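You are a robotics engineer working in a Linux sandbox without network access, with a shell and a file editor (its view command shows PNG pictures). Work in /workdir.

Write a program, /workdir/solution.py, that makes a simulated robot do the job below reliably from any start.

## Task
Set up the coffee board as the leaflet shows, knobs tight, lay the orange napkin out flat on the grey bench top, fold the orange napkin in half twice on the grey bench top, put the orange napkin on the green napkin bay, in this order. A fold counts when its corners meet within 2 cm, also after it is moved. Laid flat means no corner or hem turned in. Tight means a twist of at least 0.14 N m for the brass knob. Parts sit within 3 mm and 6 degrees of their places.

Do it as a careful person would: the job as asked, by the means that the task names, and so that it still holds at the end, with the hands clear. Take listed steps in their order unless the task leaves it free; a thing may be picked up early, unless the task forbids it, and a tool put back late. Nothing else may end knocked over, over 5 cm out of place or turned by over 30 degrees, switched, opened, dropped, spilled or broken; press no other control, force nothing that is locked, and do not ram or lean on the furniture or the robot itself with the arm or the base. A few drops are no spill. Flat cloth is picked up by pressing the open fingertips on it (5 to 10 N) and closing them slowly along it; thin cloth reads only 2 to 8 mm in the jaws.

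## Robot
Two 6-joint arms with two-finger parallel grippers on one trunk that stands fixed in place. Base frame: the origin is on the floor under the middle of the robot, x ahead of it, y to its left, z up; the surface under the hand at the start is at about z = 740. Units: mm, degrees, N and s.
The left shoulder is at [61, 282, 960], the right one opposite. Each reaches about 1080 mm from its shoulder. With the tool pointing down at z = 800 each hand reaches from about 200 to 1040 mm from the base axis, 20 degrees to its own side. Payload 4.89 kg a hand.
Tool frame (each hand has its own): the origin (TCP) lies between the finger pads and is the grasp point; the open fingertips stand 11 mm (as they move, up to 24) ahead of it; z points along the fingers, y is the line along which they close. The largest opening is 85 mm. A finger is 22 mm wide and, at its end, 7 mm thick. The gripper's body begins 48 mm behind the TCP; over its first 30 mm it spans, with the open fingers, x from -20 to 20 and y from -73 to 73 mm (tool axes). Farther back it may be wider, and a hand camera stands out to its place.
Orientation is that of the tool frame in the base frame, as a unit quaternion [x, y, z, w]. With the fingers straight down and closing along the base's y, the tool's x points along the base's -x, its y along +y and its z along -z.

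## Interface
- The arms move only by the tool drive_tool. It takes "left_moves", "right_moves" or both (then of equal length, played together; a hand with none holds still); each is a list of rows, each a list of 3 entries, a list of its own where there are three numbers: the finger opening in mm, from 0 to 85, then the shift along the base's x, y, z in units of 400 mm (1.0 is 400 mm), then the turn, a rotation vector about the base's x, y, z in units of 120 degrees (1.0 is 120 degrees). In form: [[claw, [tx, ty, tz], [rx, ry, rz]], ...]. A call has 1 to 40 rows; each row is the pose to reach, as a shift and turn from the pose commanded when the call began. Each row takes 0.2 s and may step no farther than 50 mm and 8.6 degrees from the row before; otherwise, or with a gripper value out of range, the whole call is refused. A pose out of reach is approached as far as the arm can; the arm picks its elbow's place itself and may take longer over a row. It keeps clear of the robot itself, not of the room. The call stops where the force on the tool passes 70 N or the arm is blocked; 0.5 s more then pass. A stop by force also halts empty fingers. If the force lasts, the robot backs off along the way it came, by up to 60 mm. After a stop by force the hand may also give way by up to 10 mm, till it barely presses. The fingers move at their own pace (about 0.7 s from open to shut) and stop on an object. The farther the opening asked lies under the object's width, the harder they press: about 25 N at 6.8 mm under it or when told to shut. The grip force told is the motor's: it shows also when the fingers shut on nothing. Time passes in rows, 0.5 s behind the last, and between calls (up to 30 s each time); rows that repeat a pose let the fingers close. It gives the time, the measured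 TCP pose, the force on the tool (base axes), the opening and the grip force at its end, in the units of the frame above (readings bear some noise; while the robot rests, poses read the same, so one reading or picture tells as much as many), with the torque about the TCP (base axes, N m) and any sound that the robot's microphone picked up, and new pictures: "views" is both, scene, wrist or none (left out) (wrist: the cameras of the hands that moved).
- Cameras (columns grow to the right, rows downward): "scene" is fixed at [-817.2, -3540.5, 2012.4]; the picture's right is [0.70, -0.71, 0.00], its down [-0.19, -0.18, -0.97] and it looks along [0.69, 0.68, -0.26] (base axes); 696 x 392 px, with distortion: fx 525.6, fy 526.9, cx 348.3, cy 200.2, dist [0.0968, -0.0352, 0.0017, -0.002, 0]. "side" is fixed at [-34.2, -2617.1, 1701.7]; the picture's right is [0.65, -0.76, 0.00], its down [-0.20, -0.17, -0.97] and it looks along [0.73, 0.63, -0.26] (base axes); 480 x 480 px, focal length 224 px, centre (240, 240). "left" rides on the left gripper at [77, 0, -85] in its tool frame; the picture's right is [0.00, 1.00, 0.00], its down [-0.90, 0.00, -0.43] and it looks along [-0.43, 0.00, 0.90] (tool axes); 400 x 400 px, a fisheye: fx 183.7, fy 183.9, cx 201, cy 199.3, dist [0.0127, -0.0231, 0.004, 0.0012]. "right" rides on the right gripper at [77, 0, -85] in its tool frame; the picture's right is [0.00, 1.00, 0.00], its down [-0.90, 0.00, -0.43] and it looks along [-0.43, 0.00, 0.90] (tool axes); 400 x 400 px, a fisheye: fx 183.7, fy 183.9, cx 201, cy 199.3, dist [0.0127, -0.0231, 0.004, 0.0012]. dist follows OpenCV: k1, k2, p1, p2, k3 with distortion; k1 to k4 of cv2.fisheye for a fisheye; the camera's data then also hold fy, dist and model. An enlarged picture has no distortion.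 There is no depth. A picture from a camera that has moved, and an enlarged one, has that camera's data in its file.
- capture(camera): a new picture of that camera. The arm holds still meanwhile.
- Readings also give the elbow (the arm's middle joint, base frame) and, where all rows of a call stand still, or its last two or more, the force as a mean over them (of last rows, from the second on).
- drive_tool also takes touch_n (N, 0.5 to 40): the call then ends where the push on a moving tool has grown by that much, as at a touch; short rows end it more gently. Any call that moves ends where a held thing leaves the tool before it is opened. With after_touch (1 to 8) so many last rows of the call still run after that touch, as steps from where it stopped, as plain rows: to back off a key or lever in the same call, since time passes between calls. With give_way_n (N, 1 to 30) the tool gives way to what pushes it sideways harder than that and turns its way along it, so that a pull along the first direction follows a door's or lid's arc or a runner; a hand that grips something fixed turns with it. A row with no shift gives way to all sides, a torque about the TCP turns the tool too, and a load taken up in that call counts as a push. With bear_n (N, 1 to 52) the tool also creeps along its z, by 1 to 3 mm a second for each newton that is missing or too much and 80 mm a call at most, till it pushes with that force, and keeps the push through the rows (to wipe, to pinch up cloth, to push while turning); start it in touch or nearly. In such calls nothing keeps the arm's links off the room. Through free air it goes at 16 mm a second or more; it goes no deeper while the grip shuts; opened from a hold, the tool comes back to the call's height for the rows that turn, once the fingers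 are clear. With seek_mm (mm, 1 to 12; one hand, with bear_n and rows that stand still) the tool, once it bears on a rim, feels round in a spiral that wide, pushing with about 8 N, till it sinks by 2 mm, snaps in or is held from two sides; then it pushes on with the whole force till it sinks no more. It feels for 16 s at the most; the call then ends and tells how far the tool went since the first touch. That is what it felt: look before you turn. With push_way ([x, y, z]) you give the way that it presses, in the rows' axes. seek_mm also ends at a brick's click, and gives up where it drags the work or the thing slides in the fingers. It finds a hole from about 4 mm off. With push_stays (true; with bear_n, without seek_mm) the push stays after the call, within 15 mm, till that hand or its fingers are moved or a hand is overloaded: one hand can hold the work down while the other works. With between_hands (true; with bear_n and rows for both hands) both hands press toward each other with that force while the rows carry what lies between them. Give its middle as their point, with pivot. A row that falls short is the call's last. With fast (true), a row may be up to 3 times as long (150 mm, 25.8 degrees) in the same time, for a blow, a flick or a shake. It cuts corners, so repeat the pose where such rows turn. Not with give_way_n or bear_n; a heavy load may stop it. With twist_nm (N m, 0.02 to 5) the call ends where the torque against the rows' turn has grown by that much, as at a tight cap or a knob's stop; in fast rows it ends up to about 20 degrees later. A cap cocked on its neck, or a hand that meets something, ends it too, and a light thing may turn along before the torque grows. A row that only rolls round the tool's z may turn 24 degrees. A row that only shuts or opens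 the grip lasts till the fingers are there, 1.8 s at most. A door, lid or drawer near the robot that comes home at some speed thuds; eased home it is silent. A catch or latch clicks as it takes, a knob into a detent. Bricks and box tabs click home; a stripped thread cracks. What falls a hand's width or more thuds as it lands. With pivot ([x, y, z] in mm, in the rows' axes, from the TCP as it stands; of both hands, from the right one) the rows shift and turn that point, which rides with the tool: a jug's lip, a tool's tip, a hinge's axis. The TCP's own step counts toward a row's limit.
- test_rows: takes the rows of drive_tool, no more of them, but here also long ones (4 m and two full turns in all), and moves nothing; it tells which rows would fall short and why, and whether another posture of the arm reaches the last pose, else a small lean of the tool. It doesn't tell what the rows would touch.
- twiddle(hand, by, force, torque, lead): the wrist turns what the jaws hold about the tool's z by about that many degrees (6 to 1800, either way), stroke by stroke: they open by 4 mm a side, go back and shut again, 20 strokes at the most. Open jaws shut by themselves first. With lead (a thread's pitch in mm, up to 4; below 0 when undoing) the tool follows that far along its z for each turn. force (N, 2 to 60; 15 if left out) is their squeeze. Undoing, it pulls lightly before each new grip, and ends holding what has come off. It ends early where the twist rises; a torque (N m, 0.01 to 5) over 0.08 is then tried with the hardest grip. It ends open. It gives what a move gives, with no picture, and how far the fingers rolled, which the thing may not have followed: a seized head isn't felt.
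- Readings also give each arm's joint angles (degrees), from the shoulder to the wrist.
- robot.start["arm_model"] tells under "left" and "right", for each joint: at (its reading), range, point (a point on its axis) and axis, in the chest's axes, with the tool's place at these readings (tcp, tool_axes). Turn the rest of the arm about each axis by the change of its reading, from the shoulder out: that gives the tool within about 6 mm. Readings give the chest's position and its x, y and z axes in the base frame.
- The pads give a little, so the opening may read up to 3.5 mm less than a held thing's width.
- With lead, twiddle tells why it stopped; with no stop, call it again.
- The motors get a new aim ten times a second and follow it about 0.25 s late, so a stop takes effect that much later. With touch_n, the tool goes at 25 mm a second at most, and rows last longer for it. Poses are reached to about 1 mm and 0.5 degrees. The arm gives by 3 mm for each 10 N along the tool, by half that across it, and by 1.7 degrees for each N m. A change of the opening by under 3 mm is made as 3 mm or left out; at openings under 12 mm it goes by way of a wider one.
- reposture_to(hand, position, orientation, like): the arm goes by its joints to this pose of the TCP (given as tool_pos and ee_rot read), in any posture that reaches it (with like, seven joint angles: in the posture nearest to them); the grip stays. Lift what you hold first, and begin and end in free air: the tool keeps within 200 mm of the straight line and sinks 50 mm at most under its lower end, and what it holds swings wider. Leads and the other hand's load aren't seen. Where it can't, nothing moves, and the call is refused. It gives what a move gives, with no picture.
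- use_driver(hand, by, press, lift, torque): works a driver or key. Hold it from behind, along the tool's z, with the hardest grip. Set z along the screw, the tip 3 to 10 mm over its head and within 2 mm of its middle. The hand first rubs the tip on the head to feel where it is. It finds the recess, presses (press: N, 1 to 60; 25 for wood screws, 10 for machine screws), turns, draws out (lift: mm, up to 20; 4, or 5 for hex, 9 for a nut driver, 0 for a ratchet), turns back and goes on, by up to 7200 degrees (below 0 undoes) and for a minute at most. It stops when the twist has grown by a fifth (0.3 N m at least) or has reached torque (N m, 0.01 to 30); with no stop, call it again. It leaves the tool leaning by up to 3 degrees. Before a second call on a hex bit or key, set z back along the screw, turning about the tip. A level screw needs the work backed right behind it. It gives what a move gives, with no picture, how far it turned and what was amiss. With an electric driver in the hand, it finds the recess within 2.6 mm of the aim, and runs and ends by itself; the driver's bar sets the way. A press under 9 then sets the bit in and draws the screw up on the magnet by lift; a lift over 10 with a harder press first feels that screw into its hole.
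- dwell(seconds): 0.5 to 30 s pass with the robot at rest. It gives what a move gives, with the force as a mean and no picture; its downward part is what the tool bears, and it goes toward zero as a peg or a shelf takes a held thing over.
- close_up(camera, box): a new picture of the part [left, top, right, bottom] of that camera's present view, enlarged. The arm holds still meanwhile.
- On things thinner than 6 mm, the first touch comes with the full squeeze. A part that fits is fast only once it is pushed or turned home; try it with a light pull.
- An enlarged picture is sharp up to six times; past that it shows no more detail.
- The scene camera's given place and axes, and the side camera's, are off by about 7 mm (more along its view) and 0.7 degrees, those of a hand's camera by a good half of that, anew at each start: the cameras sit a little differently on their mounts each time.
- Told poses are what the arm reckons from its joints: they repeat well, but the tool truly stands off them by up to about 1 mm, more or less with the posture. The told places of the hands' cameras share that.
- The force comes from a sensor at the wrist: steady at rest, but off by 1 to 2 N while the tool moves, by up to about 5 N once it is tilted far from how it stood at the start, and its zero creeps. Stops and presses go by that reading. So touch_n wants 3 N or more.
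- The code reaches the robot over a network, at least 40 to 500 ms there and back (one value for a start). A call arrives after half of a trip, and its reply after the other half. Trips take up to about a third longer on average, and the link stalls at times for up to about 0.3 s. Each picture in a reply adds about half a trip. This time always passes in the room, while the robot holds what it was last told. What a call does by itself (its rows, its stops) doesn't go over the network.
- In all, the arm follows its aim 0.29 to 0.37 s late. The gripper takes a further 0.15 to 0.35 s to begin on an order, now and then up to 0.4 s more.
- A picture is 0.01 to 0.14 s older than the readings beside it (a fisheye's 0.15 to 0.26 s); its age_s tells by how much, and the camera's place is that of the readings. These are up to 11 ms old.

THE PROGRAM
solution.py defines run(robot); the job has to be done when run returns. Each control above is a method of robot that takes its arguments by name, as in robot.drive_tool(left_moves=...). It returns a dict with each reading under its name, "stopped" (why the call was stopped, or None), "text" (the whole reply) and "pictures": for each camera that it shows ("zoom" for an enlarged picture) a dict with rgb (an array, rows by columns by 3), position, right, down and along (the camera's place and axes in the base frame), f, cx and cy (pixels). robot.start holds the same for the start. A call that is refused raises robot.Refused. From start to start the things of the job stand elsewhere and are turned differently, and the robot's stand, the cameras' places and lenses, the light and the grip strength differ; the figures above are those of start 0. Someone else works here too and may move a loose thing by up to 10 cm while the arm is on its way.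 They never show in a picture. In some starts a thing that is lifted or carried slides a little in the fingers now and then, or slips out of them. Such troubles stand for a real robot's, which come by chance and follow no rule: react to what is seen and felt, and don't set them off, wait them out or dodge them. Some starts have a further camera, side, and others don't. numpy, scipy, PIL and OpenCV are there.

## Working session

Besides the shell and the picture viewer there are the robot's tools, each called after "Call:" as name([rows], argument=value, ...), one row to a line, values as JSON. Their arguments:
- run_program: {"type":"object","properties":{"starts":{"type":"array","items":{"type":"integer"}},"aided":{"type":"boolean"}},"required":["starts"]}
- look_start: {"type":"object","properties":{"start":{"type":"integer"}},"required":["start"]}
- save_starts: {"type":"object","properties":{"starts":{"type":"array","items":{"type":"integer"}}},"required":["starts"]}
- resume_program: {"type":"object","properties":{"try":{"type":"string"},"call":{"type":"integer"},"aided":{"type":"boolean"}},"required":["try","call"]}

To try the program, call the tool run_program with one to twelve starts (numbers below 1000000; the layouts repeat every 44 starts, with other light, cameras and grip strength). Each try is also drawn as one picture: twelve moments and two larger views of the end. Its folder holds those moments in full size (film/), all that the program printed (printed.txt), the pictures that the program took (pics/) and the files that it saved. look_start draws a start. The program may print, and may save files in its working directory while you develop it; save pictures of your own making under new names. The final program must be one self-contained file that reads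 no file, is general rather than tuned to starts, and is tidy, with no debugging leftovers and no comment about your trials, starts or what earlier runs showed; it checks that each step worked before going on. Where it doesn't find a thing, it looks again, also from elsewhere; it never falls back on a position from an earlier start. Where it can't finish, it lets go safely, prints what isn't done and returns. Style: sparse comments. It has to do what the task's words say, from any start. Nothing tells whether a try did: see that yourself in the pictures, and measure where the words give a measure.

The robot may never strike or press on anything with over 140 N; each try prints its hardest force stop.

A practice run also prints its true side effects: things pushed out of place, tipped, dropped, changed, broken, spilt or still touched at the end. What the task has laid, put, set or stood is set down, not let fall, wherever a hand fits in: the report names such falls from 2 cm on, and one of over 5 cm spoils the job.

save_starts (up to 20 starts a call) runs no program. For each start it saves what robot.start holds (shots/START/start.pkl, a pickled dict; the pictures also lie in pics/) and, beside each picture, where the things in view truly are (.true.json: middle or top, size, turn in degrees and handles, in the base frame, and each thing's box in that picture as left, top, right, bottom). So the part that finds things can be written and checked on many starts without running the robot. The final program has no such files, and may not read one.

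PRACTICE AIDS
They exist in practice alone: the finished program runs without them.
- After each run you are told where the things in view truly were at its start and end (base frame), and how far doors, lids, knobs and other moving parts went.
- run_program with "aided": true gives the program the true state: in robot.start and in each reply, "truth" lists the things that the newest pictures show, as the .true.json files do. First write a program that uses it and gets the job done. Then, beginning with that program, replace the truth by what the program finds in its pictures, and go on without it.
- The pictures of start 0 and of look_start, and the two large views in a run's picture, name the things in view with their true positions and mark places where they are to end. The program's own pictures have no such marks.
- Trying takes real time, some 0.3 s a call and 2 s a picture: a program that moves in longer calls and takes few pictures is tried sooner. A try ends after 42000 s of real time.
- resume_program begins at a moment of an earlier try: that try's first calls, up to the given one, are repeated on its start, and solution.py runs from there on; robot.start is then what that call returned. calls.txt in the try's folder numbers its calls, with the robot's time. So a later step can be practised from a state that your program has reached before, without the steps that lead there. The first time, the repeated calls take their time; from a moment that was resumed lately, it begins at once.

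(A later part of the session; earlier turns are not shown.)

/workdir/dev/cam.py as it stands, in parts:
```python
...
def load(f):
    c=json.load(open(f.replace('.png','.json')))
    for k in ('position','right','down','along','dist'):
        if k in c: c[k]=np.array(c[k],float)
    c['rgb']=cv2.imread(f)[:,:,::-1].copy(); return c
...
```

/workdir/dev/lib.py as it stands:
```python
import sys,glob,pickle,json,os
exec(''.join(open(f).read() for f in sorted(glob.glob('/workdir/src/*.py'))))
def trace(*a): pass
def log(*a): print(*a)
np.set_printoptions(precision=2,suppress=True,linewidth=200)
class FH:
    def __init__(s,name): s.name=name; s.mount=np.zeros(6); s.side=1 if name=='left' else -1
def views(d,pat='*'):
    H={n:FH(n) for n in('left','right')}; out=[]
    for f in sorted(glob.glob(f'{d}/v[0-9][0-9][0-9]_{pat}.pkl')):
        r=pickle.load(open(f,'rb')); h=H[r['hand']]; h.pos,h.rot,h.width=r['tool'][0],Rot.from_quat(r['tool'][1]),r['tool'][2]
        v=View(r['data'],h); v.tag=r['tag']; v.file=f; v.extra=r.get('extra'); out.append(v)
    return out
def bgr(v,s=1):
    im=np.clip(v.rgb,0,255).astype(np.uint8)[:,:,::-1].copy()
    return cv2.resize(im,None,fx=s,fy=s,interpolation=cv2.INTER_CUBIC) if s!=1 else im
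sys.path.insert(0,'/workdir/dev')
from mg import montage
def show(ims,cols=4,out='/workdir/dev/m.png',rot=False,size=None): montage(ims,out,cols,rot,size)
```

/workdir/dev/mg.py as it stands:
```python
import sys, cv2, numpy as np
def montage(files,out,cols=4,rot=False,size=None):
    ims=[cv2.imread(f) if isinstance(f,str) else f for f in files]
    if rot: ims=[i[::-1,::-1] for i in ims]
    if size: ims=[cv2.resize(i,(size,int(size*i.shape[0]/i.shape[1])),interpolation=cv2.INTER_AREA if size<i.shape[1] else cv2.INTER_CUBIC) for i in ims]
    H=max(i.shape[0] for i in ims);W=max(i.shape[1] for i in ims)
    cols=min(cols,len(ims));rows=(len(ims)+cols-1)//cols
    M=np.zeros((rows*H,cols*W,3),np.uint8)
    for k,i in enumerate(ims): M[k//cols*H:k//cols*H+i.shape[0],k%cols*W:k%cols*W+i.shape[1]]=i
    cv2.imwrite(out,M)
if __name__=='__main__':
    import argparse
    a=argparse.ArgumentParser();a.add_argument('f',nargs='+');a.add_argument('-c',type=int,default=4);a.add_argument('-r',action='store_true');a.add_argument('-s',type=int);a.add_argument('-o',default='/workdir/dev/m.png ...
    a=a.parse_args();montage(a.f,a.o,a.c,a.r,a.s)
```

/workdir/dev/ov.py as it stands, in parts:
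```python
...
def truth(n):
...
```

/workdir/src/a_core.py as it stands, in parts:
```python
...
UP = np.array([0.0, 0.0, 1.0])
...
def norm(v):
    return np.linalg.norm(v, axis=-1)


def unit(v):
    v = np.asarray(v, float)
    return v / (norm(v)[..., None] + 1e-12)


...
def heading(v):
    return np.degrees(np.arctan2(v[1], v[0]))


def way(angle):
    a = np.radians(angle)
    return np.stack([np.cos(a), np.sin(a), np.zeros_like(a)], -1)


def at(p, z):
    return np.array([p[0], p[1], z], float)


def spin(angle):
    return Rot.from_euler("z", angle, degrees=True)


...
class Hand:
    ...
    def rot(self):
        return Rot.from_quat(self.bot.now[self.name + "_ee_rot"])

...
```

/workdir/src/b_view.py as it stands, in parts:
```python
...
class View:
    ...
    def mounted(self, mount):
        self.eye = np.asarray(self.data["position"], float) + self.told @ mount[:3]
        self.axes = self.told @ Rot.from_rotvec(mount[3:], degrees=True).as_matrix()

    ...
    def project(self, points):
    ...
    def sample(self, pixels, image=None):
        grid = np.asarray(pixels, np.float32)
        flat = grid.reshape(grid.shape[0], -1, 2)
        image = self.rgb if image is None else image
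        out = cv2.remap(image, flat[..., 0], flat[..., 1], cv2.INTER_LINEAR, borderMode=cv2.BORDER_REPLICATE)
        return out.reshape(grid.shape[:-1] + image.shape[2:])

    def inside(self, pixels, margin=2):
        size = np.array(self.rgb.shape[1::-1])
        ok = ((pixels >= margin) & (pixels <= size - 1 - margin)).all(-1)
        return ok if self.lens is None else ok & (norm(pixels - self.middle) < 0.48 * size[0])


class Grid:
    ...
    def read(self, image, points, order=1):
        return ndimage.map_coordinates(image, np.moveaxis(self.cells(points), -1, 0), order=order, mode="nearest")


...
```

View /workdir/dev/m.png

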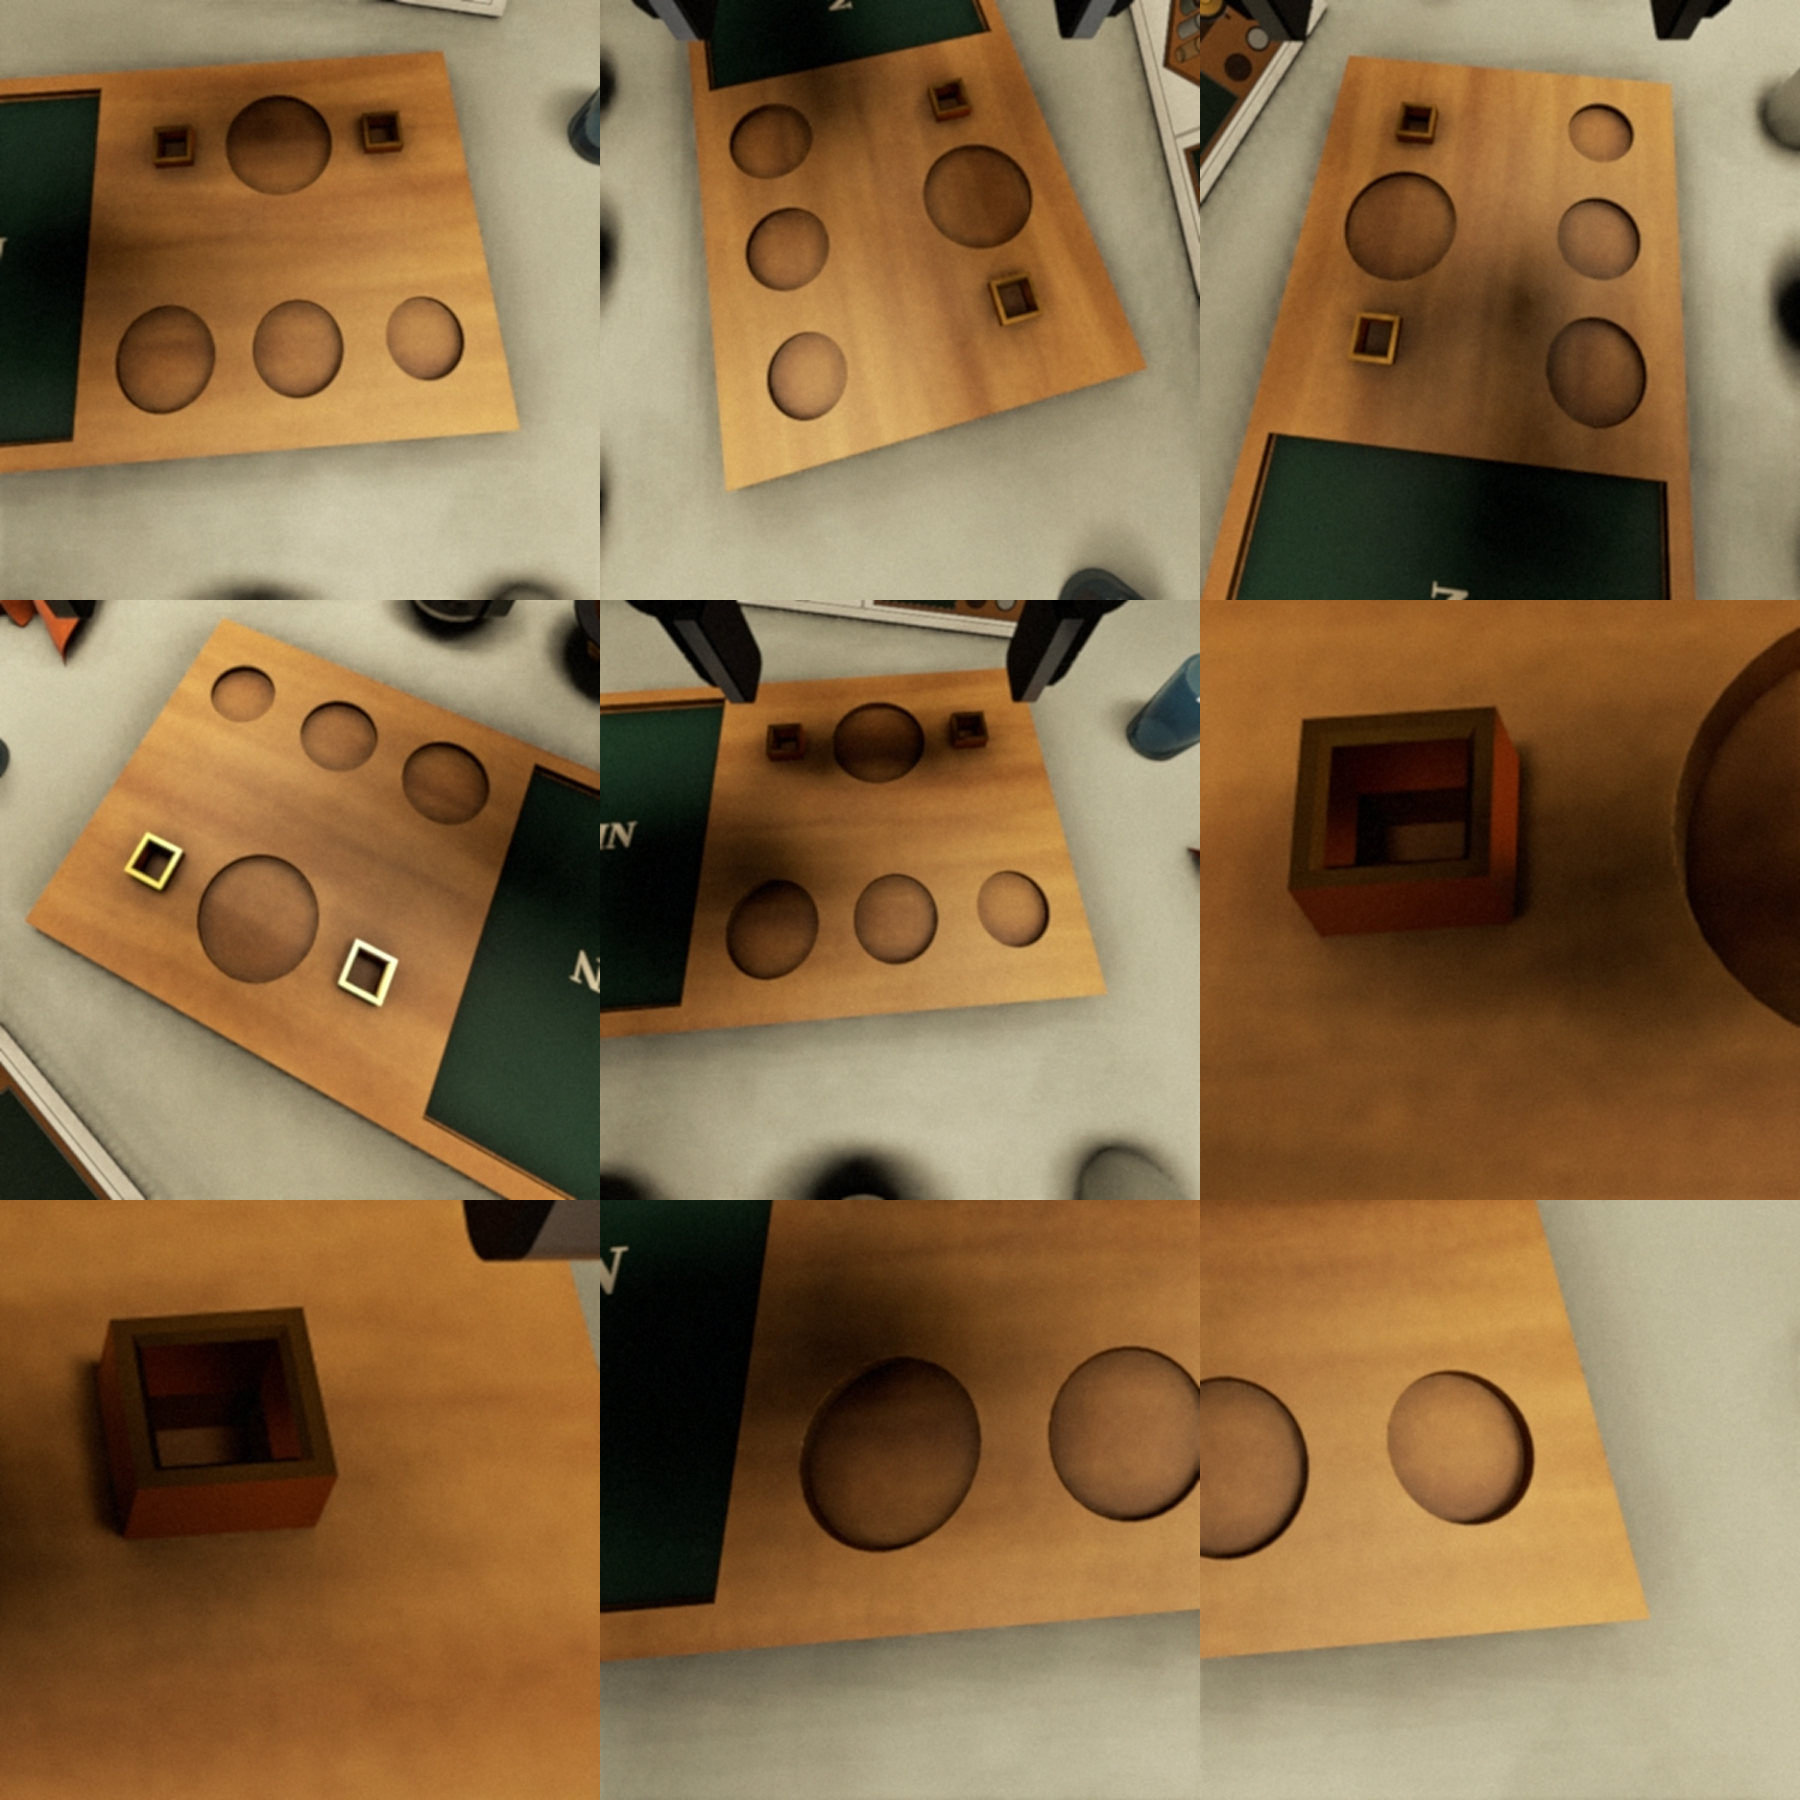

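View /workdir/dev/m2.png

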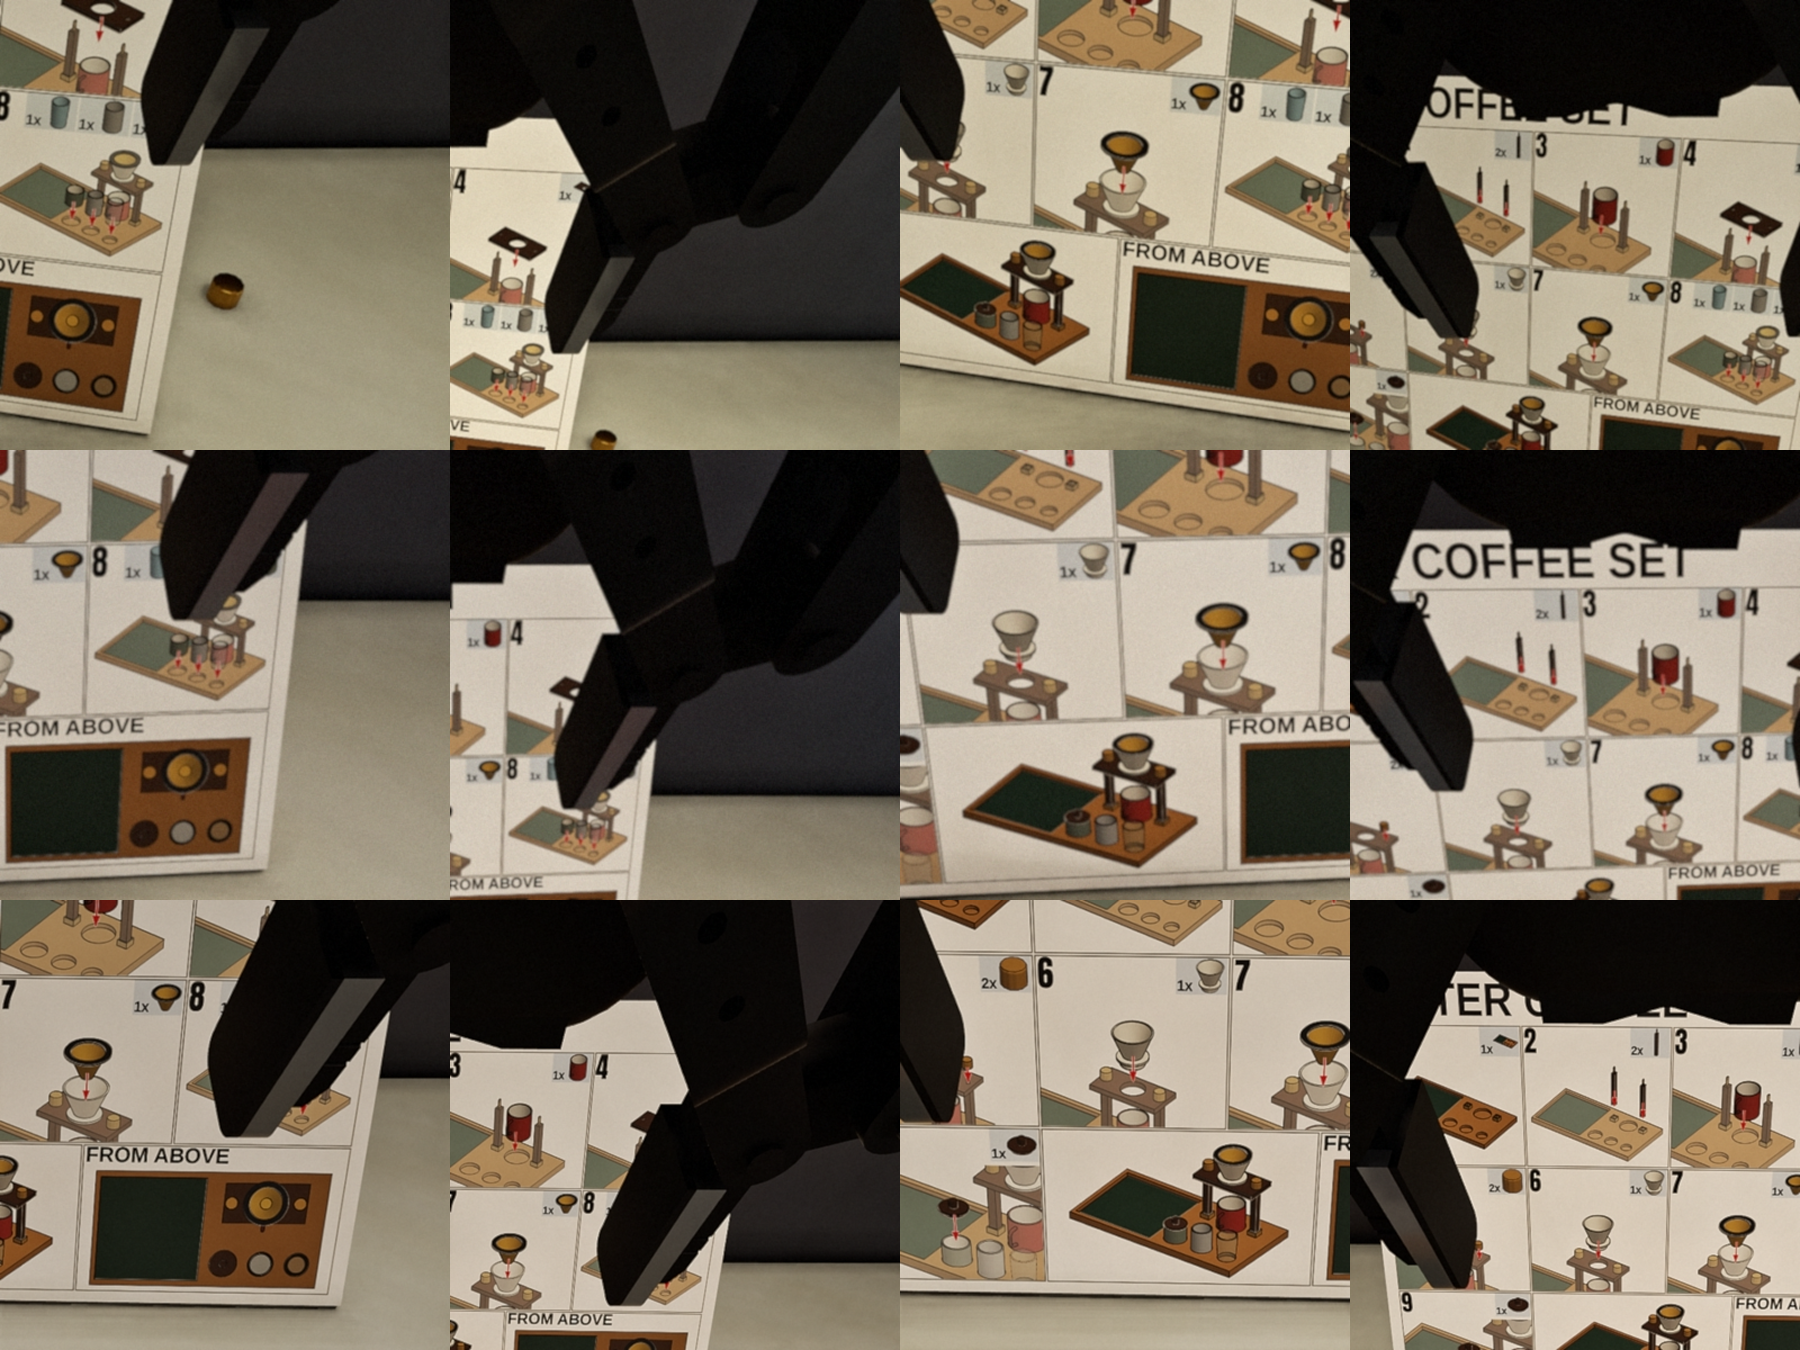

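```bash
cd /workdir && python3 -c "
exec(open('dev/lib.py').read())
V=views('runs/011_start5','board')
T=json.load(open('runs/011_start5/truth.json')); B=[t for t in T if t['name']=='coffee board'][0]
print(B,[t for t in T if t['name'] in('leaflet','post holder')])
c=np.array(B['centre']);u=way(B['yaw']);w=way(B['yaw']+90)
a,b=np.meshgrid(np.arange(-30,210,.3),np.arange(110,-110,-.3))
ims=[]
for v in V[:2]:
  P=at(c,758)+a[...,None]*u+b[...,None]*w
  im=v.sample(v.project(P))[:,:,::-1].astype(np.uint8).copy()
  for k in range(-20,210,20): cv2.line(im,(int((k+30)/.3),0),(int((k+30)/.3),12),(255,0,0)); cv2.putText(im,str(k),(int((k+30)/.3),24),0,.4,(255,0,0))
  for k in range(-100,110,20): cv2.line(im,(0,int((110-k)/.3)),(12,int((110-k)/.3)),(255,255,0)); cv2.putText(im,str(k),(14,int((110-k)/.3)),0,.4,(255,255,0))
  ims.append(im)
show(ims,2)
"
```

```text
{'name': 'coffee board', 'centre': [752.0, 283.0, 753.0], 'size': [390.0, 200.0, 27.0], 'yaw': -92.0, 'tilt': 0, 'foot_top_z': [740.0, 767.0]} []
```

View /workdir/dev/m.png

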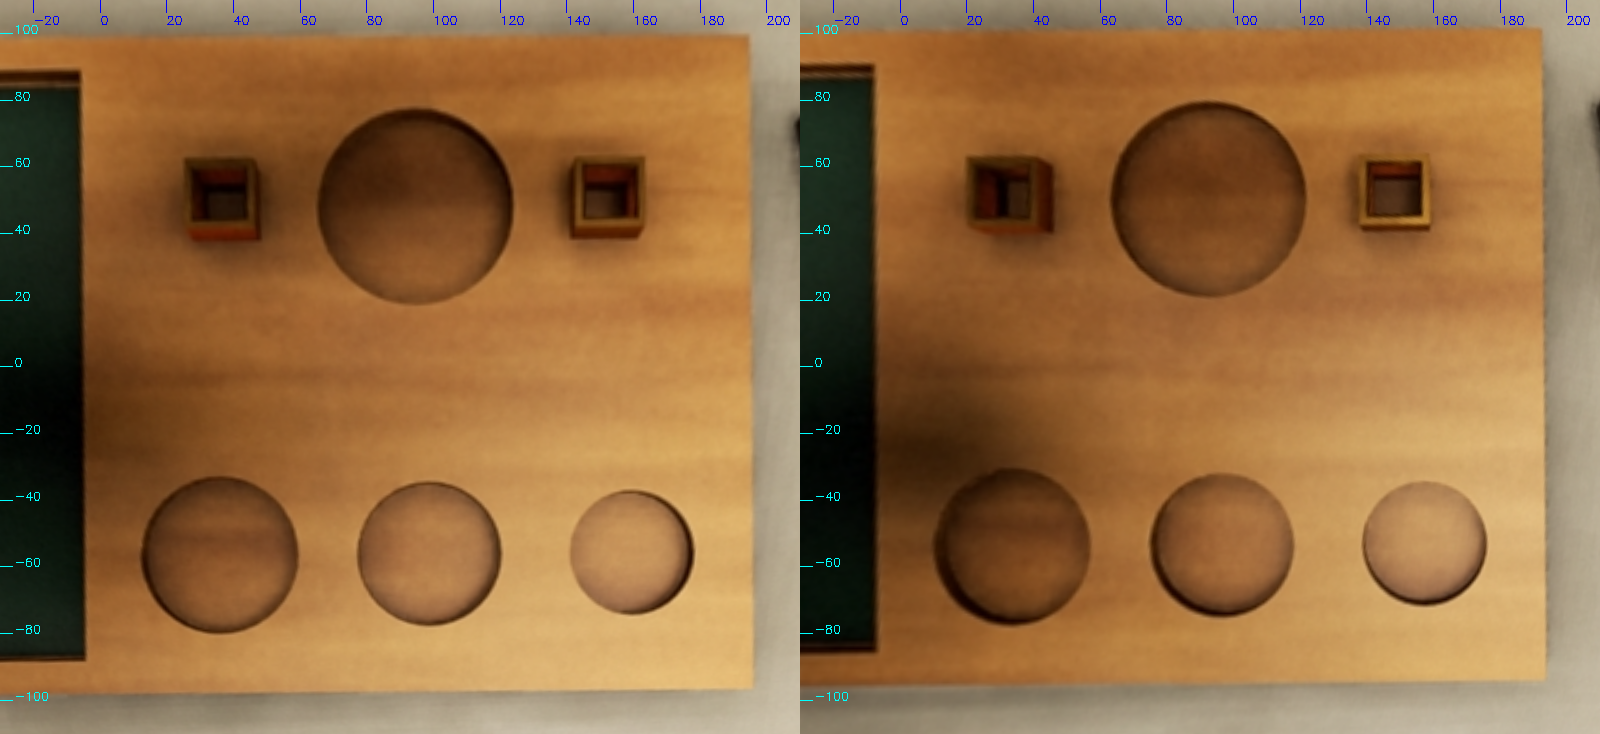

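```bash
cd /workdir && cat > src/c_fit.py <<'EOF'
# ---------------------------------------------------------------- edge models

class Place:
    """Where a thing stands: the middle of its underside, and its orientation."""

    def __init__(self, pos, rot=0.0):
        self.pos, self.rot = np.array(pos, float), rot if isinstance(rot, Rot) else spin(rot)

    @property
    def yaw(self):
        return heading(self.rot.apply([1, 0, 0]))

    @property
    def lean(self):
        return np.degrees(np.arccos(np.clip(self.rot.apply(UP)[2], -1, 1)))

    def world(self, points):
        return np.asarray(points, float) @ self.rot.as_matrix().T + self.pos

    def local(self, points):
        return (np.asarray(points, float) - self.pos) @ self.rot.as_matrix()

    def __mul__(self, inner):
        return Place(self.world(inner.pos), self.rot * inner.rot)

    def inverse(self):
        return Place(self.local(np.zeros(3)), self.rot.inv())


def faced(points, along, *faces):
    """Edge points with their direction, seen wherever one of the adjoining faces is."""
    pairs = np.stack([points, points + 0.5 * unit(along)], 1)
    return lambda eye: pairs[np.any([(unit(eye - points) * face).sum(-1) > 0.08 for face in faces], 0)]


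def rim(radius, z, centre=(0, 0), wall=0):
    """A level circle; with wall, only where the outer (1) or inner (-1) wall above it shows."""
    angles = np.linspace(0, 360, int(np.clip(2.2 * radius, 12, 48)), endpoint=False)
    return faced(at(centre, z) + radius * way(angles), way(angles + 90), wall * way(angles) if wall else UP)


def bar(a, b, *faces):
    a, b = np.array(a, float), np.array(b, float)
    count = int(np.clip(norm(b - a) / 3, 5, 24))
    return faced(a + np.outer((np.arange(count) + 0.7) / (count + 0.4), b - a), b - a, *(faces or [UP]))


def oblong(half, z, centre=(0, 0), foot=None):
    """A level rectangle; with foot, the whole block under it."""
    corners = [at(np.multiply(half, signs) + centre, z) for signs in ((1, -1), (1, 1), (-1, 1), (-1, -1))]
    edges = []
    for k, corner in enumerate(corners):
        after = corners[(k + 1) % 4]
        edges.append(bar(corner, after))
        if foot is not None:
            edges.append(bar(corner, at(corner, foot), way(90 * k), way(90 * k - 90)))
    return edges


def flank(r0, z0, r1, z1):
    """The two outlines of a cone or cylinder."""
    def seen(eye):
        cosine = (r0 + (r1 - r0) / (z1 - z0) * (eye[2] - z0)) / norm(eye[:2])
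        if abs(cosine) > 0.9:
            return np.zeros((0, 2, 3))
        sides = [way(heading(eye) + sign * np.degrees(np.arccos(cosine))) for sign in (1, -1)]
        return np.concatenate([bar(r0 * s + z0 * UP, r1 * s + z1 * UP, UP, -UP, unit(eye))(eye) for s in sides])
    return seen


def outline(model, place, view):
    eye = place.local(view.eye)
    return np.concatenate([edge(eye) for edge in model])


def edge_profiles(view, pairs, reach):
    """Edge strength across each projected model edge, from reach (mm) before it to reach after it."""
    pixels = view.project(pairs)
    along = unit(pixels[:, 1] - pixels[:, 0])
    across, pixels = along[:, ::-1] * [1, -1], pixels[:, 0]
    scale = view.focal[0] / np.median(norm(pairs[:, 0] - view.eye))
    half = int(np.ceil(max(reach * scale, 1.5))) + 4
    steps = np.arange(-half, half + 1.0)
    line = pixels[:, None] + steps[:, None] * across[:, None]
    colours = np.mean([view.sample(line + k * along[:, None]) for k in (-2, -1, 0, 1, 2)], 0)
    slope = norm(ndimage.gaussian_filter1d(colours, 1.0, axis=1, order=1))
    strength = slope / (norm(colours).mean(1, keepdims=True) + 60)
    return pixels, across, steps[3:-3], strength[:, 3:-3], scale


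def match(view, pairs, reach):
    """For each model edge point the picture's nearest strong edge, and a weight."""
    pixels, across, steps, strength, scale = edge_profiles(view, pairs, reach)
    before, here, after = strength[:, :-2], strength[:, 1:-1], strength[:, 2:]
    merit = np.sqrt(here) * (here >= before) * (here > after) * np.exp(-0.8 * (steps[1:-1] / steps[-1]) ** 2)
    pick = np.arange(len(pairs)), merit.argmax(1)
    offset = steps[1:-1][pick[1]] + ((after - before) / np.maximum(2 * (2 * here - before - after), 1e-9))[pick]
    weight = np.clip(here[pick] / 0.02 - 0.3, 0, 1) * (merit[pick] > 0) * view.inside(pixels, 4)
    offset = np.where(weight > 0, offset, 0)
    return pixels + offset[:, None] * across, across, weight, np.abs(offset) < max(1.0, 0.4 * scale)


def support(model, place, view):
    """The share of the model's edges that the picture bears out."""
    pairs = place.world(outline(model, place, view))
    _, _, weight, near = match(view, pairs, 0.6)
    seen = view.inside(view.project(pairs[:, 0]), 4)
    return float((weight * near).sum() / max(seen.sum(), 0.5 * len(seen)))


def fit(model, place, views, slack, reaches=(3, 1.5, 0.8, 0.5), axes=None, mount=False):
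    """Pulls the model onto the edges in the views; slack is the doubt in x, y, z and the turns about them."""
    axes = axes or Place(place.pos)
    hand = views[0].hand
    slack = np.r_[slack, [3, 3, 3, 0.5, 0.5, 0.5] if mount else np.zeros(6)]
    free, change = np.flatnonzero(slack), np.zeros(12)

    def moved(change):
        for view in views if mount else ():
            view.mounted(change[6:])
        return axes * Place(change[:3], Rot.from_rotvec(change[3:6], degrees=True)) * axes.inverse() * place

    def misses(change):
        trial = moved(change)
        return np.concatenate([((view.project(trial.world(pairs[:, 0])) - found[0]) * found[1]).sum(1)
                               for view, pairs, found in zip(views, edges, matches)])

    change[6:] = hand.mount
    for reach in reaches:
        trial = moved(change)
        edges = [outline(model, trial, view) for view in views]
        matches = [match(view, trial.world(pairs), reach) for view, pairs in zip(views, edges)]
        sure = np.concatenate([found[2] for found in matches])
        width = np.concatenate([np.full(len(pairs), max(0.5, 0.3 * reach * view.focal[0] / norm(trial.pos - view.eye)))
                                for view, pairs in zip(views, edges)])
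        start = misses(change)
        slopes = np.column_stack([(misses(change + 0.01 * np.eye(12)[k]) - start) / 0.01 for k in free])
        step = np.zeros(len(free))
        for _ in range(6):
            weight = sure / (1 + ((start + slopes @ step) / width) ** 2) / (4 * width ** 2)
            step = -np.linalg.solve(slopes.T @ (slopes * weight[:, None]) + np.diag(slack[free] ** -2.0),
                                    slopes.T @ (weight * start) + change[free] / slack[free] ** 2)
        change[free] += step
    if mount:
        hand.mount = change[6:]
    return moved(change)


EOF
cat >> dev/lib.py <<'EOF'
def draw(v,items,s=2,text=None):
    im=bgr(v,s)
    for model,place in items:
        pairs=place.world(outline(model,place,v)); 
        if not len(pairs): continue
        px=v.project(pairs[:,0]); _,_,w,near=match(v,pairs,0.6)
        for p,ok in zip(px,(w>.3)&near):
            cv2.circle(im,tuple(np.round(((p+.5)*s-.5)*8).astype(int)),int(9+2*s),(0,255,0) if ok else (255,0,255),-1,cv2.LINE_AA,3)
    if text: cv2.putText(im,text,(3,18),0,.55,(255,255,255),3); cv2.putText(im,text,(3,18),0,.55,(0,0,0),1)
    return im
def measure(build,g0,items,slack,reaches=(1.5,1,.7,.5,.5),mount=False,gs=2.0):
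    """joint fit of shape parameters; items: list of [place, views]"""
    keys=list(g0); g=np.array([g0[k] for k in keys],float); free=np.flatnonzero(slack)
    for reach in reaches:
        hands=list({id(v.hand):v.hand for _,vs in items for v in vs}.values()) if mount else []
        n=len(g)+len(items)*len(free)+6*len(hands)
        H=np.zeros((n,n)); b=np.zeros(n); rows=[]
        M=build(**dict(zip(keys,g))); Ms=[build(**dict(zip(keys,g+1e-3*np.eye(len(g))[k]))) for k in range(len(g))]
        for i,(pl,vs) in enumerate(items):
            for v in vs:
                v.mounted(v.hand.mount); e=outline(M,pl,v); q,a,w,_=match(v,pl.world(e),reach)
                f=lambda pl,e:((v.project(pl.world(e[:,0]))-q)*a).sum(1)
                r=f(pl,e); J=np.zeros((len(r),n))
                for k,m in enumerate(Ms):
                    e2=outline(m,pl,v)
                    if len(e2)==len(e): J[:,k]=(f(pl,e2)-r)/1e-3
                for j,k in enumerate(free):
                    d=np.eye(6)[k]*.01; J[:,len(g)+i*len(free)+j]=(f(Place(pl.pos+d[:3],Rot.from_rotvec(d[3:],degrees=True)*pl.rot),e)-r)/.01
                if mount:
                    o=len(g)+len(items)*len(free)+6*[id(h) for h in hands].index(id(v.hand))
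                    for k in range(6): v.mounted(v.hand.mount+np.eye(6)[k]*.01); J[:,o+k]=(f(pl,e)-r)/.01
                    v.mounted(v.hand.mount)
                rows.append((J,r,w,np.full(len(r),max(.5,.3*reach*v.focal[0]/norm(pl.pos-v.eye)))))
        J,r,w,wd=[np.concatenate(x) for x in zip(*rows)]; st=np.zeros(n)
        pri=np.r_[np.full(len(g),gs),np.tile(np.array(slack)[free],len(items)),np.tile([3,3,3,.5,.5,.5],len(hands))]**-2.0
        for _ in range(6):
            W=w/(1+((r+J@st)/wd)**2)/(4*wd**2); st=-np.linalg.solve(J.T@(J*W[:,None])+np.diag(pri),J.T@(W*r))
        g+=st[:len(g)]
        for i,it in enumerate(items):
            d=np.zeros(6); d[free]=st[len(g)+i*len(free):len(g)+(i+1)*len(free)]; it[0]=Place(it[0].pos+d[:3],Rot.from_rotvec(d[3:],degrees=True)*it[0].rot)
        for j,h in enumerate(hands): o=len(g)+len(items)*len(free)+6*j; h.mount=h.mount+st[o:o+6]
    for _,vs in items:
        for v in vs: v.mounted(v.hand.mount)
    return dict(zip(keys,np.round(g,2).tolist()))
EOF
cat > dev/mb.py <<'EOF'
exec(open('/workdir/dev/lib.py').read())
def build(top=15.5,bu=-7,bv=90,mu=95,mv=50,mr=30,au=35,av=-55,ar=24,cu=98,cv=-55,cr=22,du=158,dv=-55,dr=19,s1=37,s2=153,sv=50,sh=10.2,st=27):
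    return [bar([-40,100,top],[195,100,top]),bar([-40,-100,top],[195,-100,top]),bar([195,-100,top],[195,100,top]),bar([bu,-88,top],[bu,88,top]),
      bar([-40,bv,top],[-8,bv,top]),bar([-40,-bv,top],[-8,-bv,top]),
      rim(mr,top,(mu,mv)),rim(ar,top,(au,av)),rim(cr,top,(cu,cv)),rim(dr,top,(du,dv)),*oblong((sh,sh),st,(s1,sv)),*oblong((sh,sh),st,(s2,sv))]
import inspect
g0={k:p.default for k,p in inspect.signature(build).parameters.items()}
items=[];ALL={}
for n in (0,1,3,5):
    A=ALL[n]=views(f'runs/011_start{n}'); T=json.load(open(f'runs/011_start{n}/truth.json')); B=[t for t in T if t['name']=='coffee board'][0]
    for h in('left','right'):
        V=[v for v in A if v.tag in('board','socket','front') and v.hand.name==h]
        pl=fit(build(),Place(at(B['centre'],740),B['yaw']),[v for v in V if v.tag=='board'],[5,5,0,0,0,2],(6,5,4,3,2,1.5,1),mount=True)
        items.append([pl,V]); print(n,h,B['centre'],B['yaw'],pl.pos,round(pl.yaw,2),V[0].hand.mount)
g=measure(build,g0,items,[5,5,0,0,0,2],mount=True); print(g)
for pl,V in items: print(pl.pos,round(pl.yaw,2),V[0].hand.mount,np.array([support(build(**g),pl,v) for v in V]))
pickle.dump({(n,h):items[2*i+j][1][0].hand.mount for i,n in enumerate((0,1,3,5)) for j,h in enumerate(('left','right'))},open('dev/mounts.pkl','wb'))
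pl,V=items[2]; show([draw(v,[(build(**g),pl)],1.5) for v in (V[0],V[3],V[4],V[5],V[6],V[8])],3)
EOF
time python3 dev/mb.py
```

```text
0 left [759.0, 265.0, 753.0] -93.0 [757.48 266.07 740.  ] -93.62 [-2.01 -3.16 -0.12 -0.14 -0.08 -0.01]
0 right [759.0, 265.0, 753.0] -93.0 [756.18 265.94 740.  ] -93.15 [-6.64  0.55  9.38 -0.14  0.22  0.41]
1 left [694.0, 332.0, 753.0] -86.0 [691.94 333.07 740.  ] -86.23 [-3.96 -1.72 -5.05  0.05  0.04  0.16]
1 right [694.0, 332.0, 753.0] -86.0 [691.23 333.25 740.  ] -86.31 [-3.16  2.65  7.07  0.27  1.03  0.43]
3 left [706.0, 348.0, 753.0] -92.0 [704.05 349.18 740.  ] -92.32 [-2.03  0.03  0.95  0.07 -0.17  0.  ]
3 right [706.0, 348.0, 753.0] -92.0 [703.8  348.65 740.  ] -92.42 [-5.54  5.57  7.55  0.06 -0.33  0.04]
5 left [752.0, 283.0, 753.0] -92.0 [750.03 284.75 740.  ] -91.67 [ 2.93  0.46  0.42  0.23 -0.06 -0.07]
5 right [752.0, 283.0, 753.0] -92.0 [749.93 284.49 740.  ] -91.82 [-3.23 -0.11  9.01 -0.07 -0.31  0.09]
{'top': 12.81, 'bu': -9.12, 'bv': 89.97, 'mu': 92.55, 'mv': 47.95, 'mr': 29.92, 'au': 32.11, 'av': -58.01, 'ar': 23.98, 'cu': 96.05, 'cv': -57.99, 'cr': 22.03, 'du': 158.01, 'dv': -57.99, 'dr': 19.01, 's1': 35.07, 's2': 152.36, 'sv': 47.99, 'sh': 10.36, 'st': 23.93}
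[759.91 264.53 740.  ] -93.8 [-1.26 -3.96 -1.22 -0.21 -0.27  0.19] [0.97 0.95 0.96 0.98 0.91 0.2  0.1  0.67 0.53]
[758.59 264.6  740.  ] -93.12 [-5.9   0.18  8.45 -0.11  0.04  0.5 ] [0.95 0.95 0.97 0.97 0.88 0.23 0.1  0.67 0.52]
[693.72 331.88 740.  ] -86.01 [-3.64 -2.33 -6.23  0.03 -0.    0.07] [0.96 0.94 0.96 0.98 0.92 0.22 0.11 0.66 0.53]
[693.26 332.24 740.  ] -86.01 [-2.22  2.6   6.24  0.37  0.89  0.22] [0.95 0.94 0.97 0.99 0.94 0.21 0.11 0.65 0.54]
[706.63 347.79 740.  ] -92.55 [-1.34 -0.82 -0.19 -0.02 -0.36  0.28] [0.97 0.95 0.95 0.98 0.88 0.2  0.1  0.59 0.53]
[705.21 347.89 740.  ] -91.89 [-5.06  5.82  6.51  0.19 -0.34 -0.37] [0.92 0.93 0.96 0.96 0.87 0.17 0.1  0.7  0.52]
[751.66 283.29 740.  ] -91.31 [ 3.68 -0.01 -0.5   0.22 -0.14 -0.4 ] [0.94 0.95 0.97 0.98 0.9  0.19 0.13 0.62 0.57]
[753.28 283.05 740.  ] -92.2 [-1.74 -0.26  7.82  0.01 -0.69  0.45] [0.94 0.93 0.95 0.98 0.91 0.23 0.11 0.64 0.52]
real	0m5.214s
user	0m5.186s
sys	0m0.643s
```

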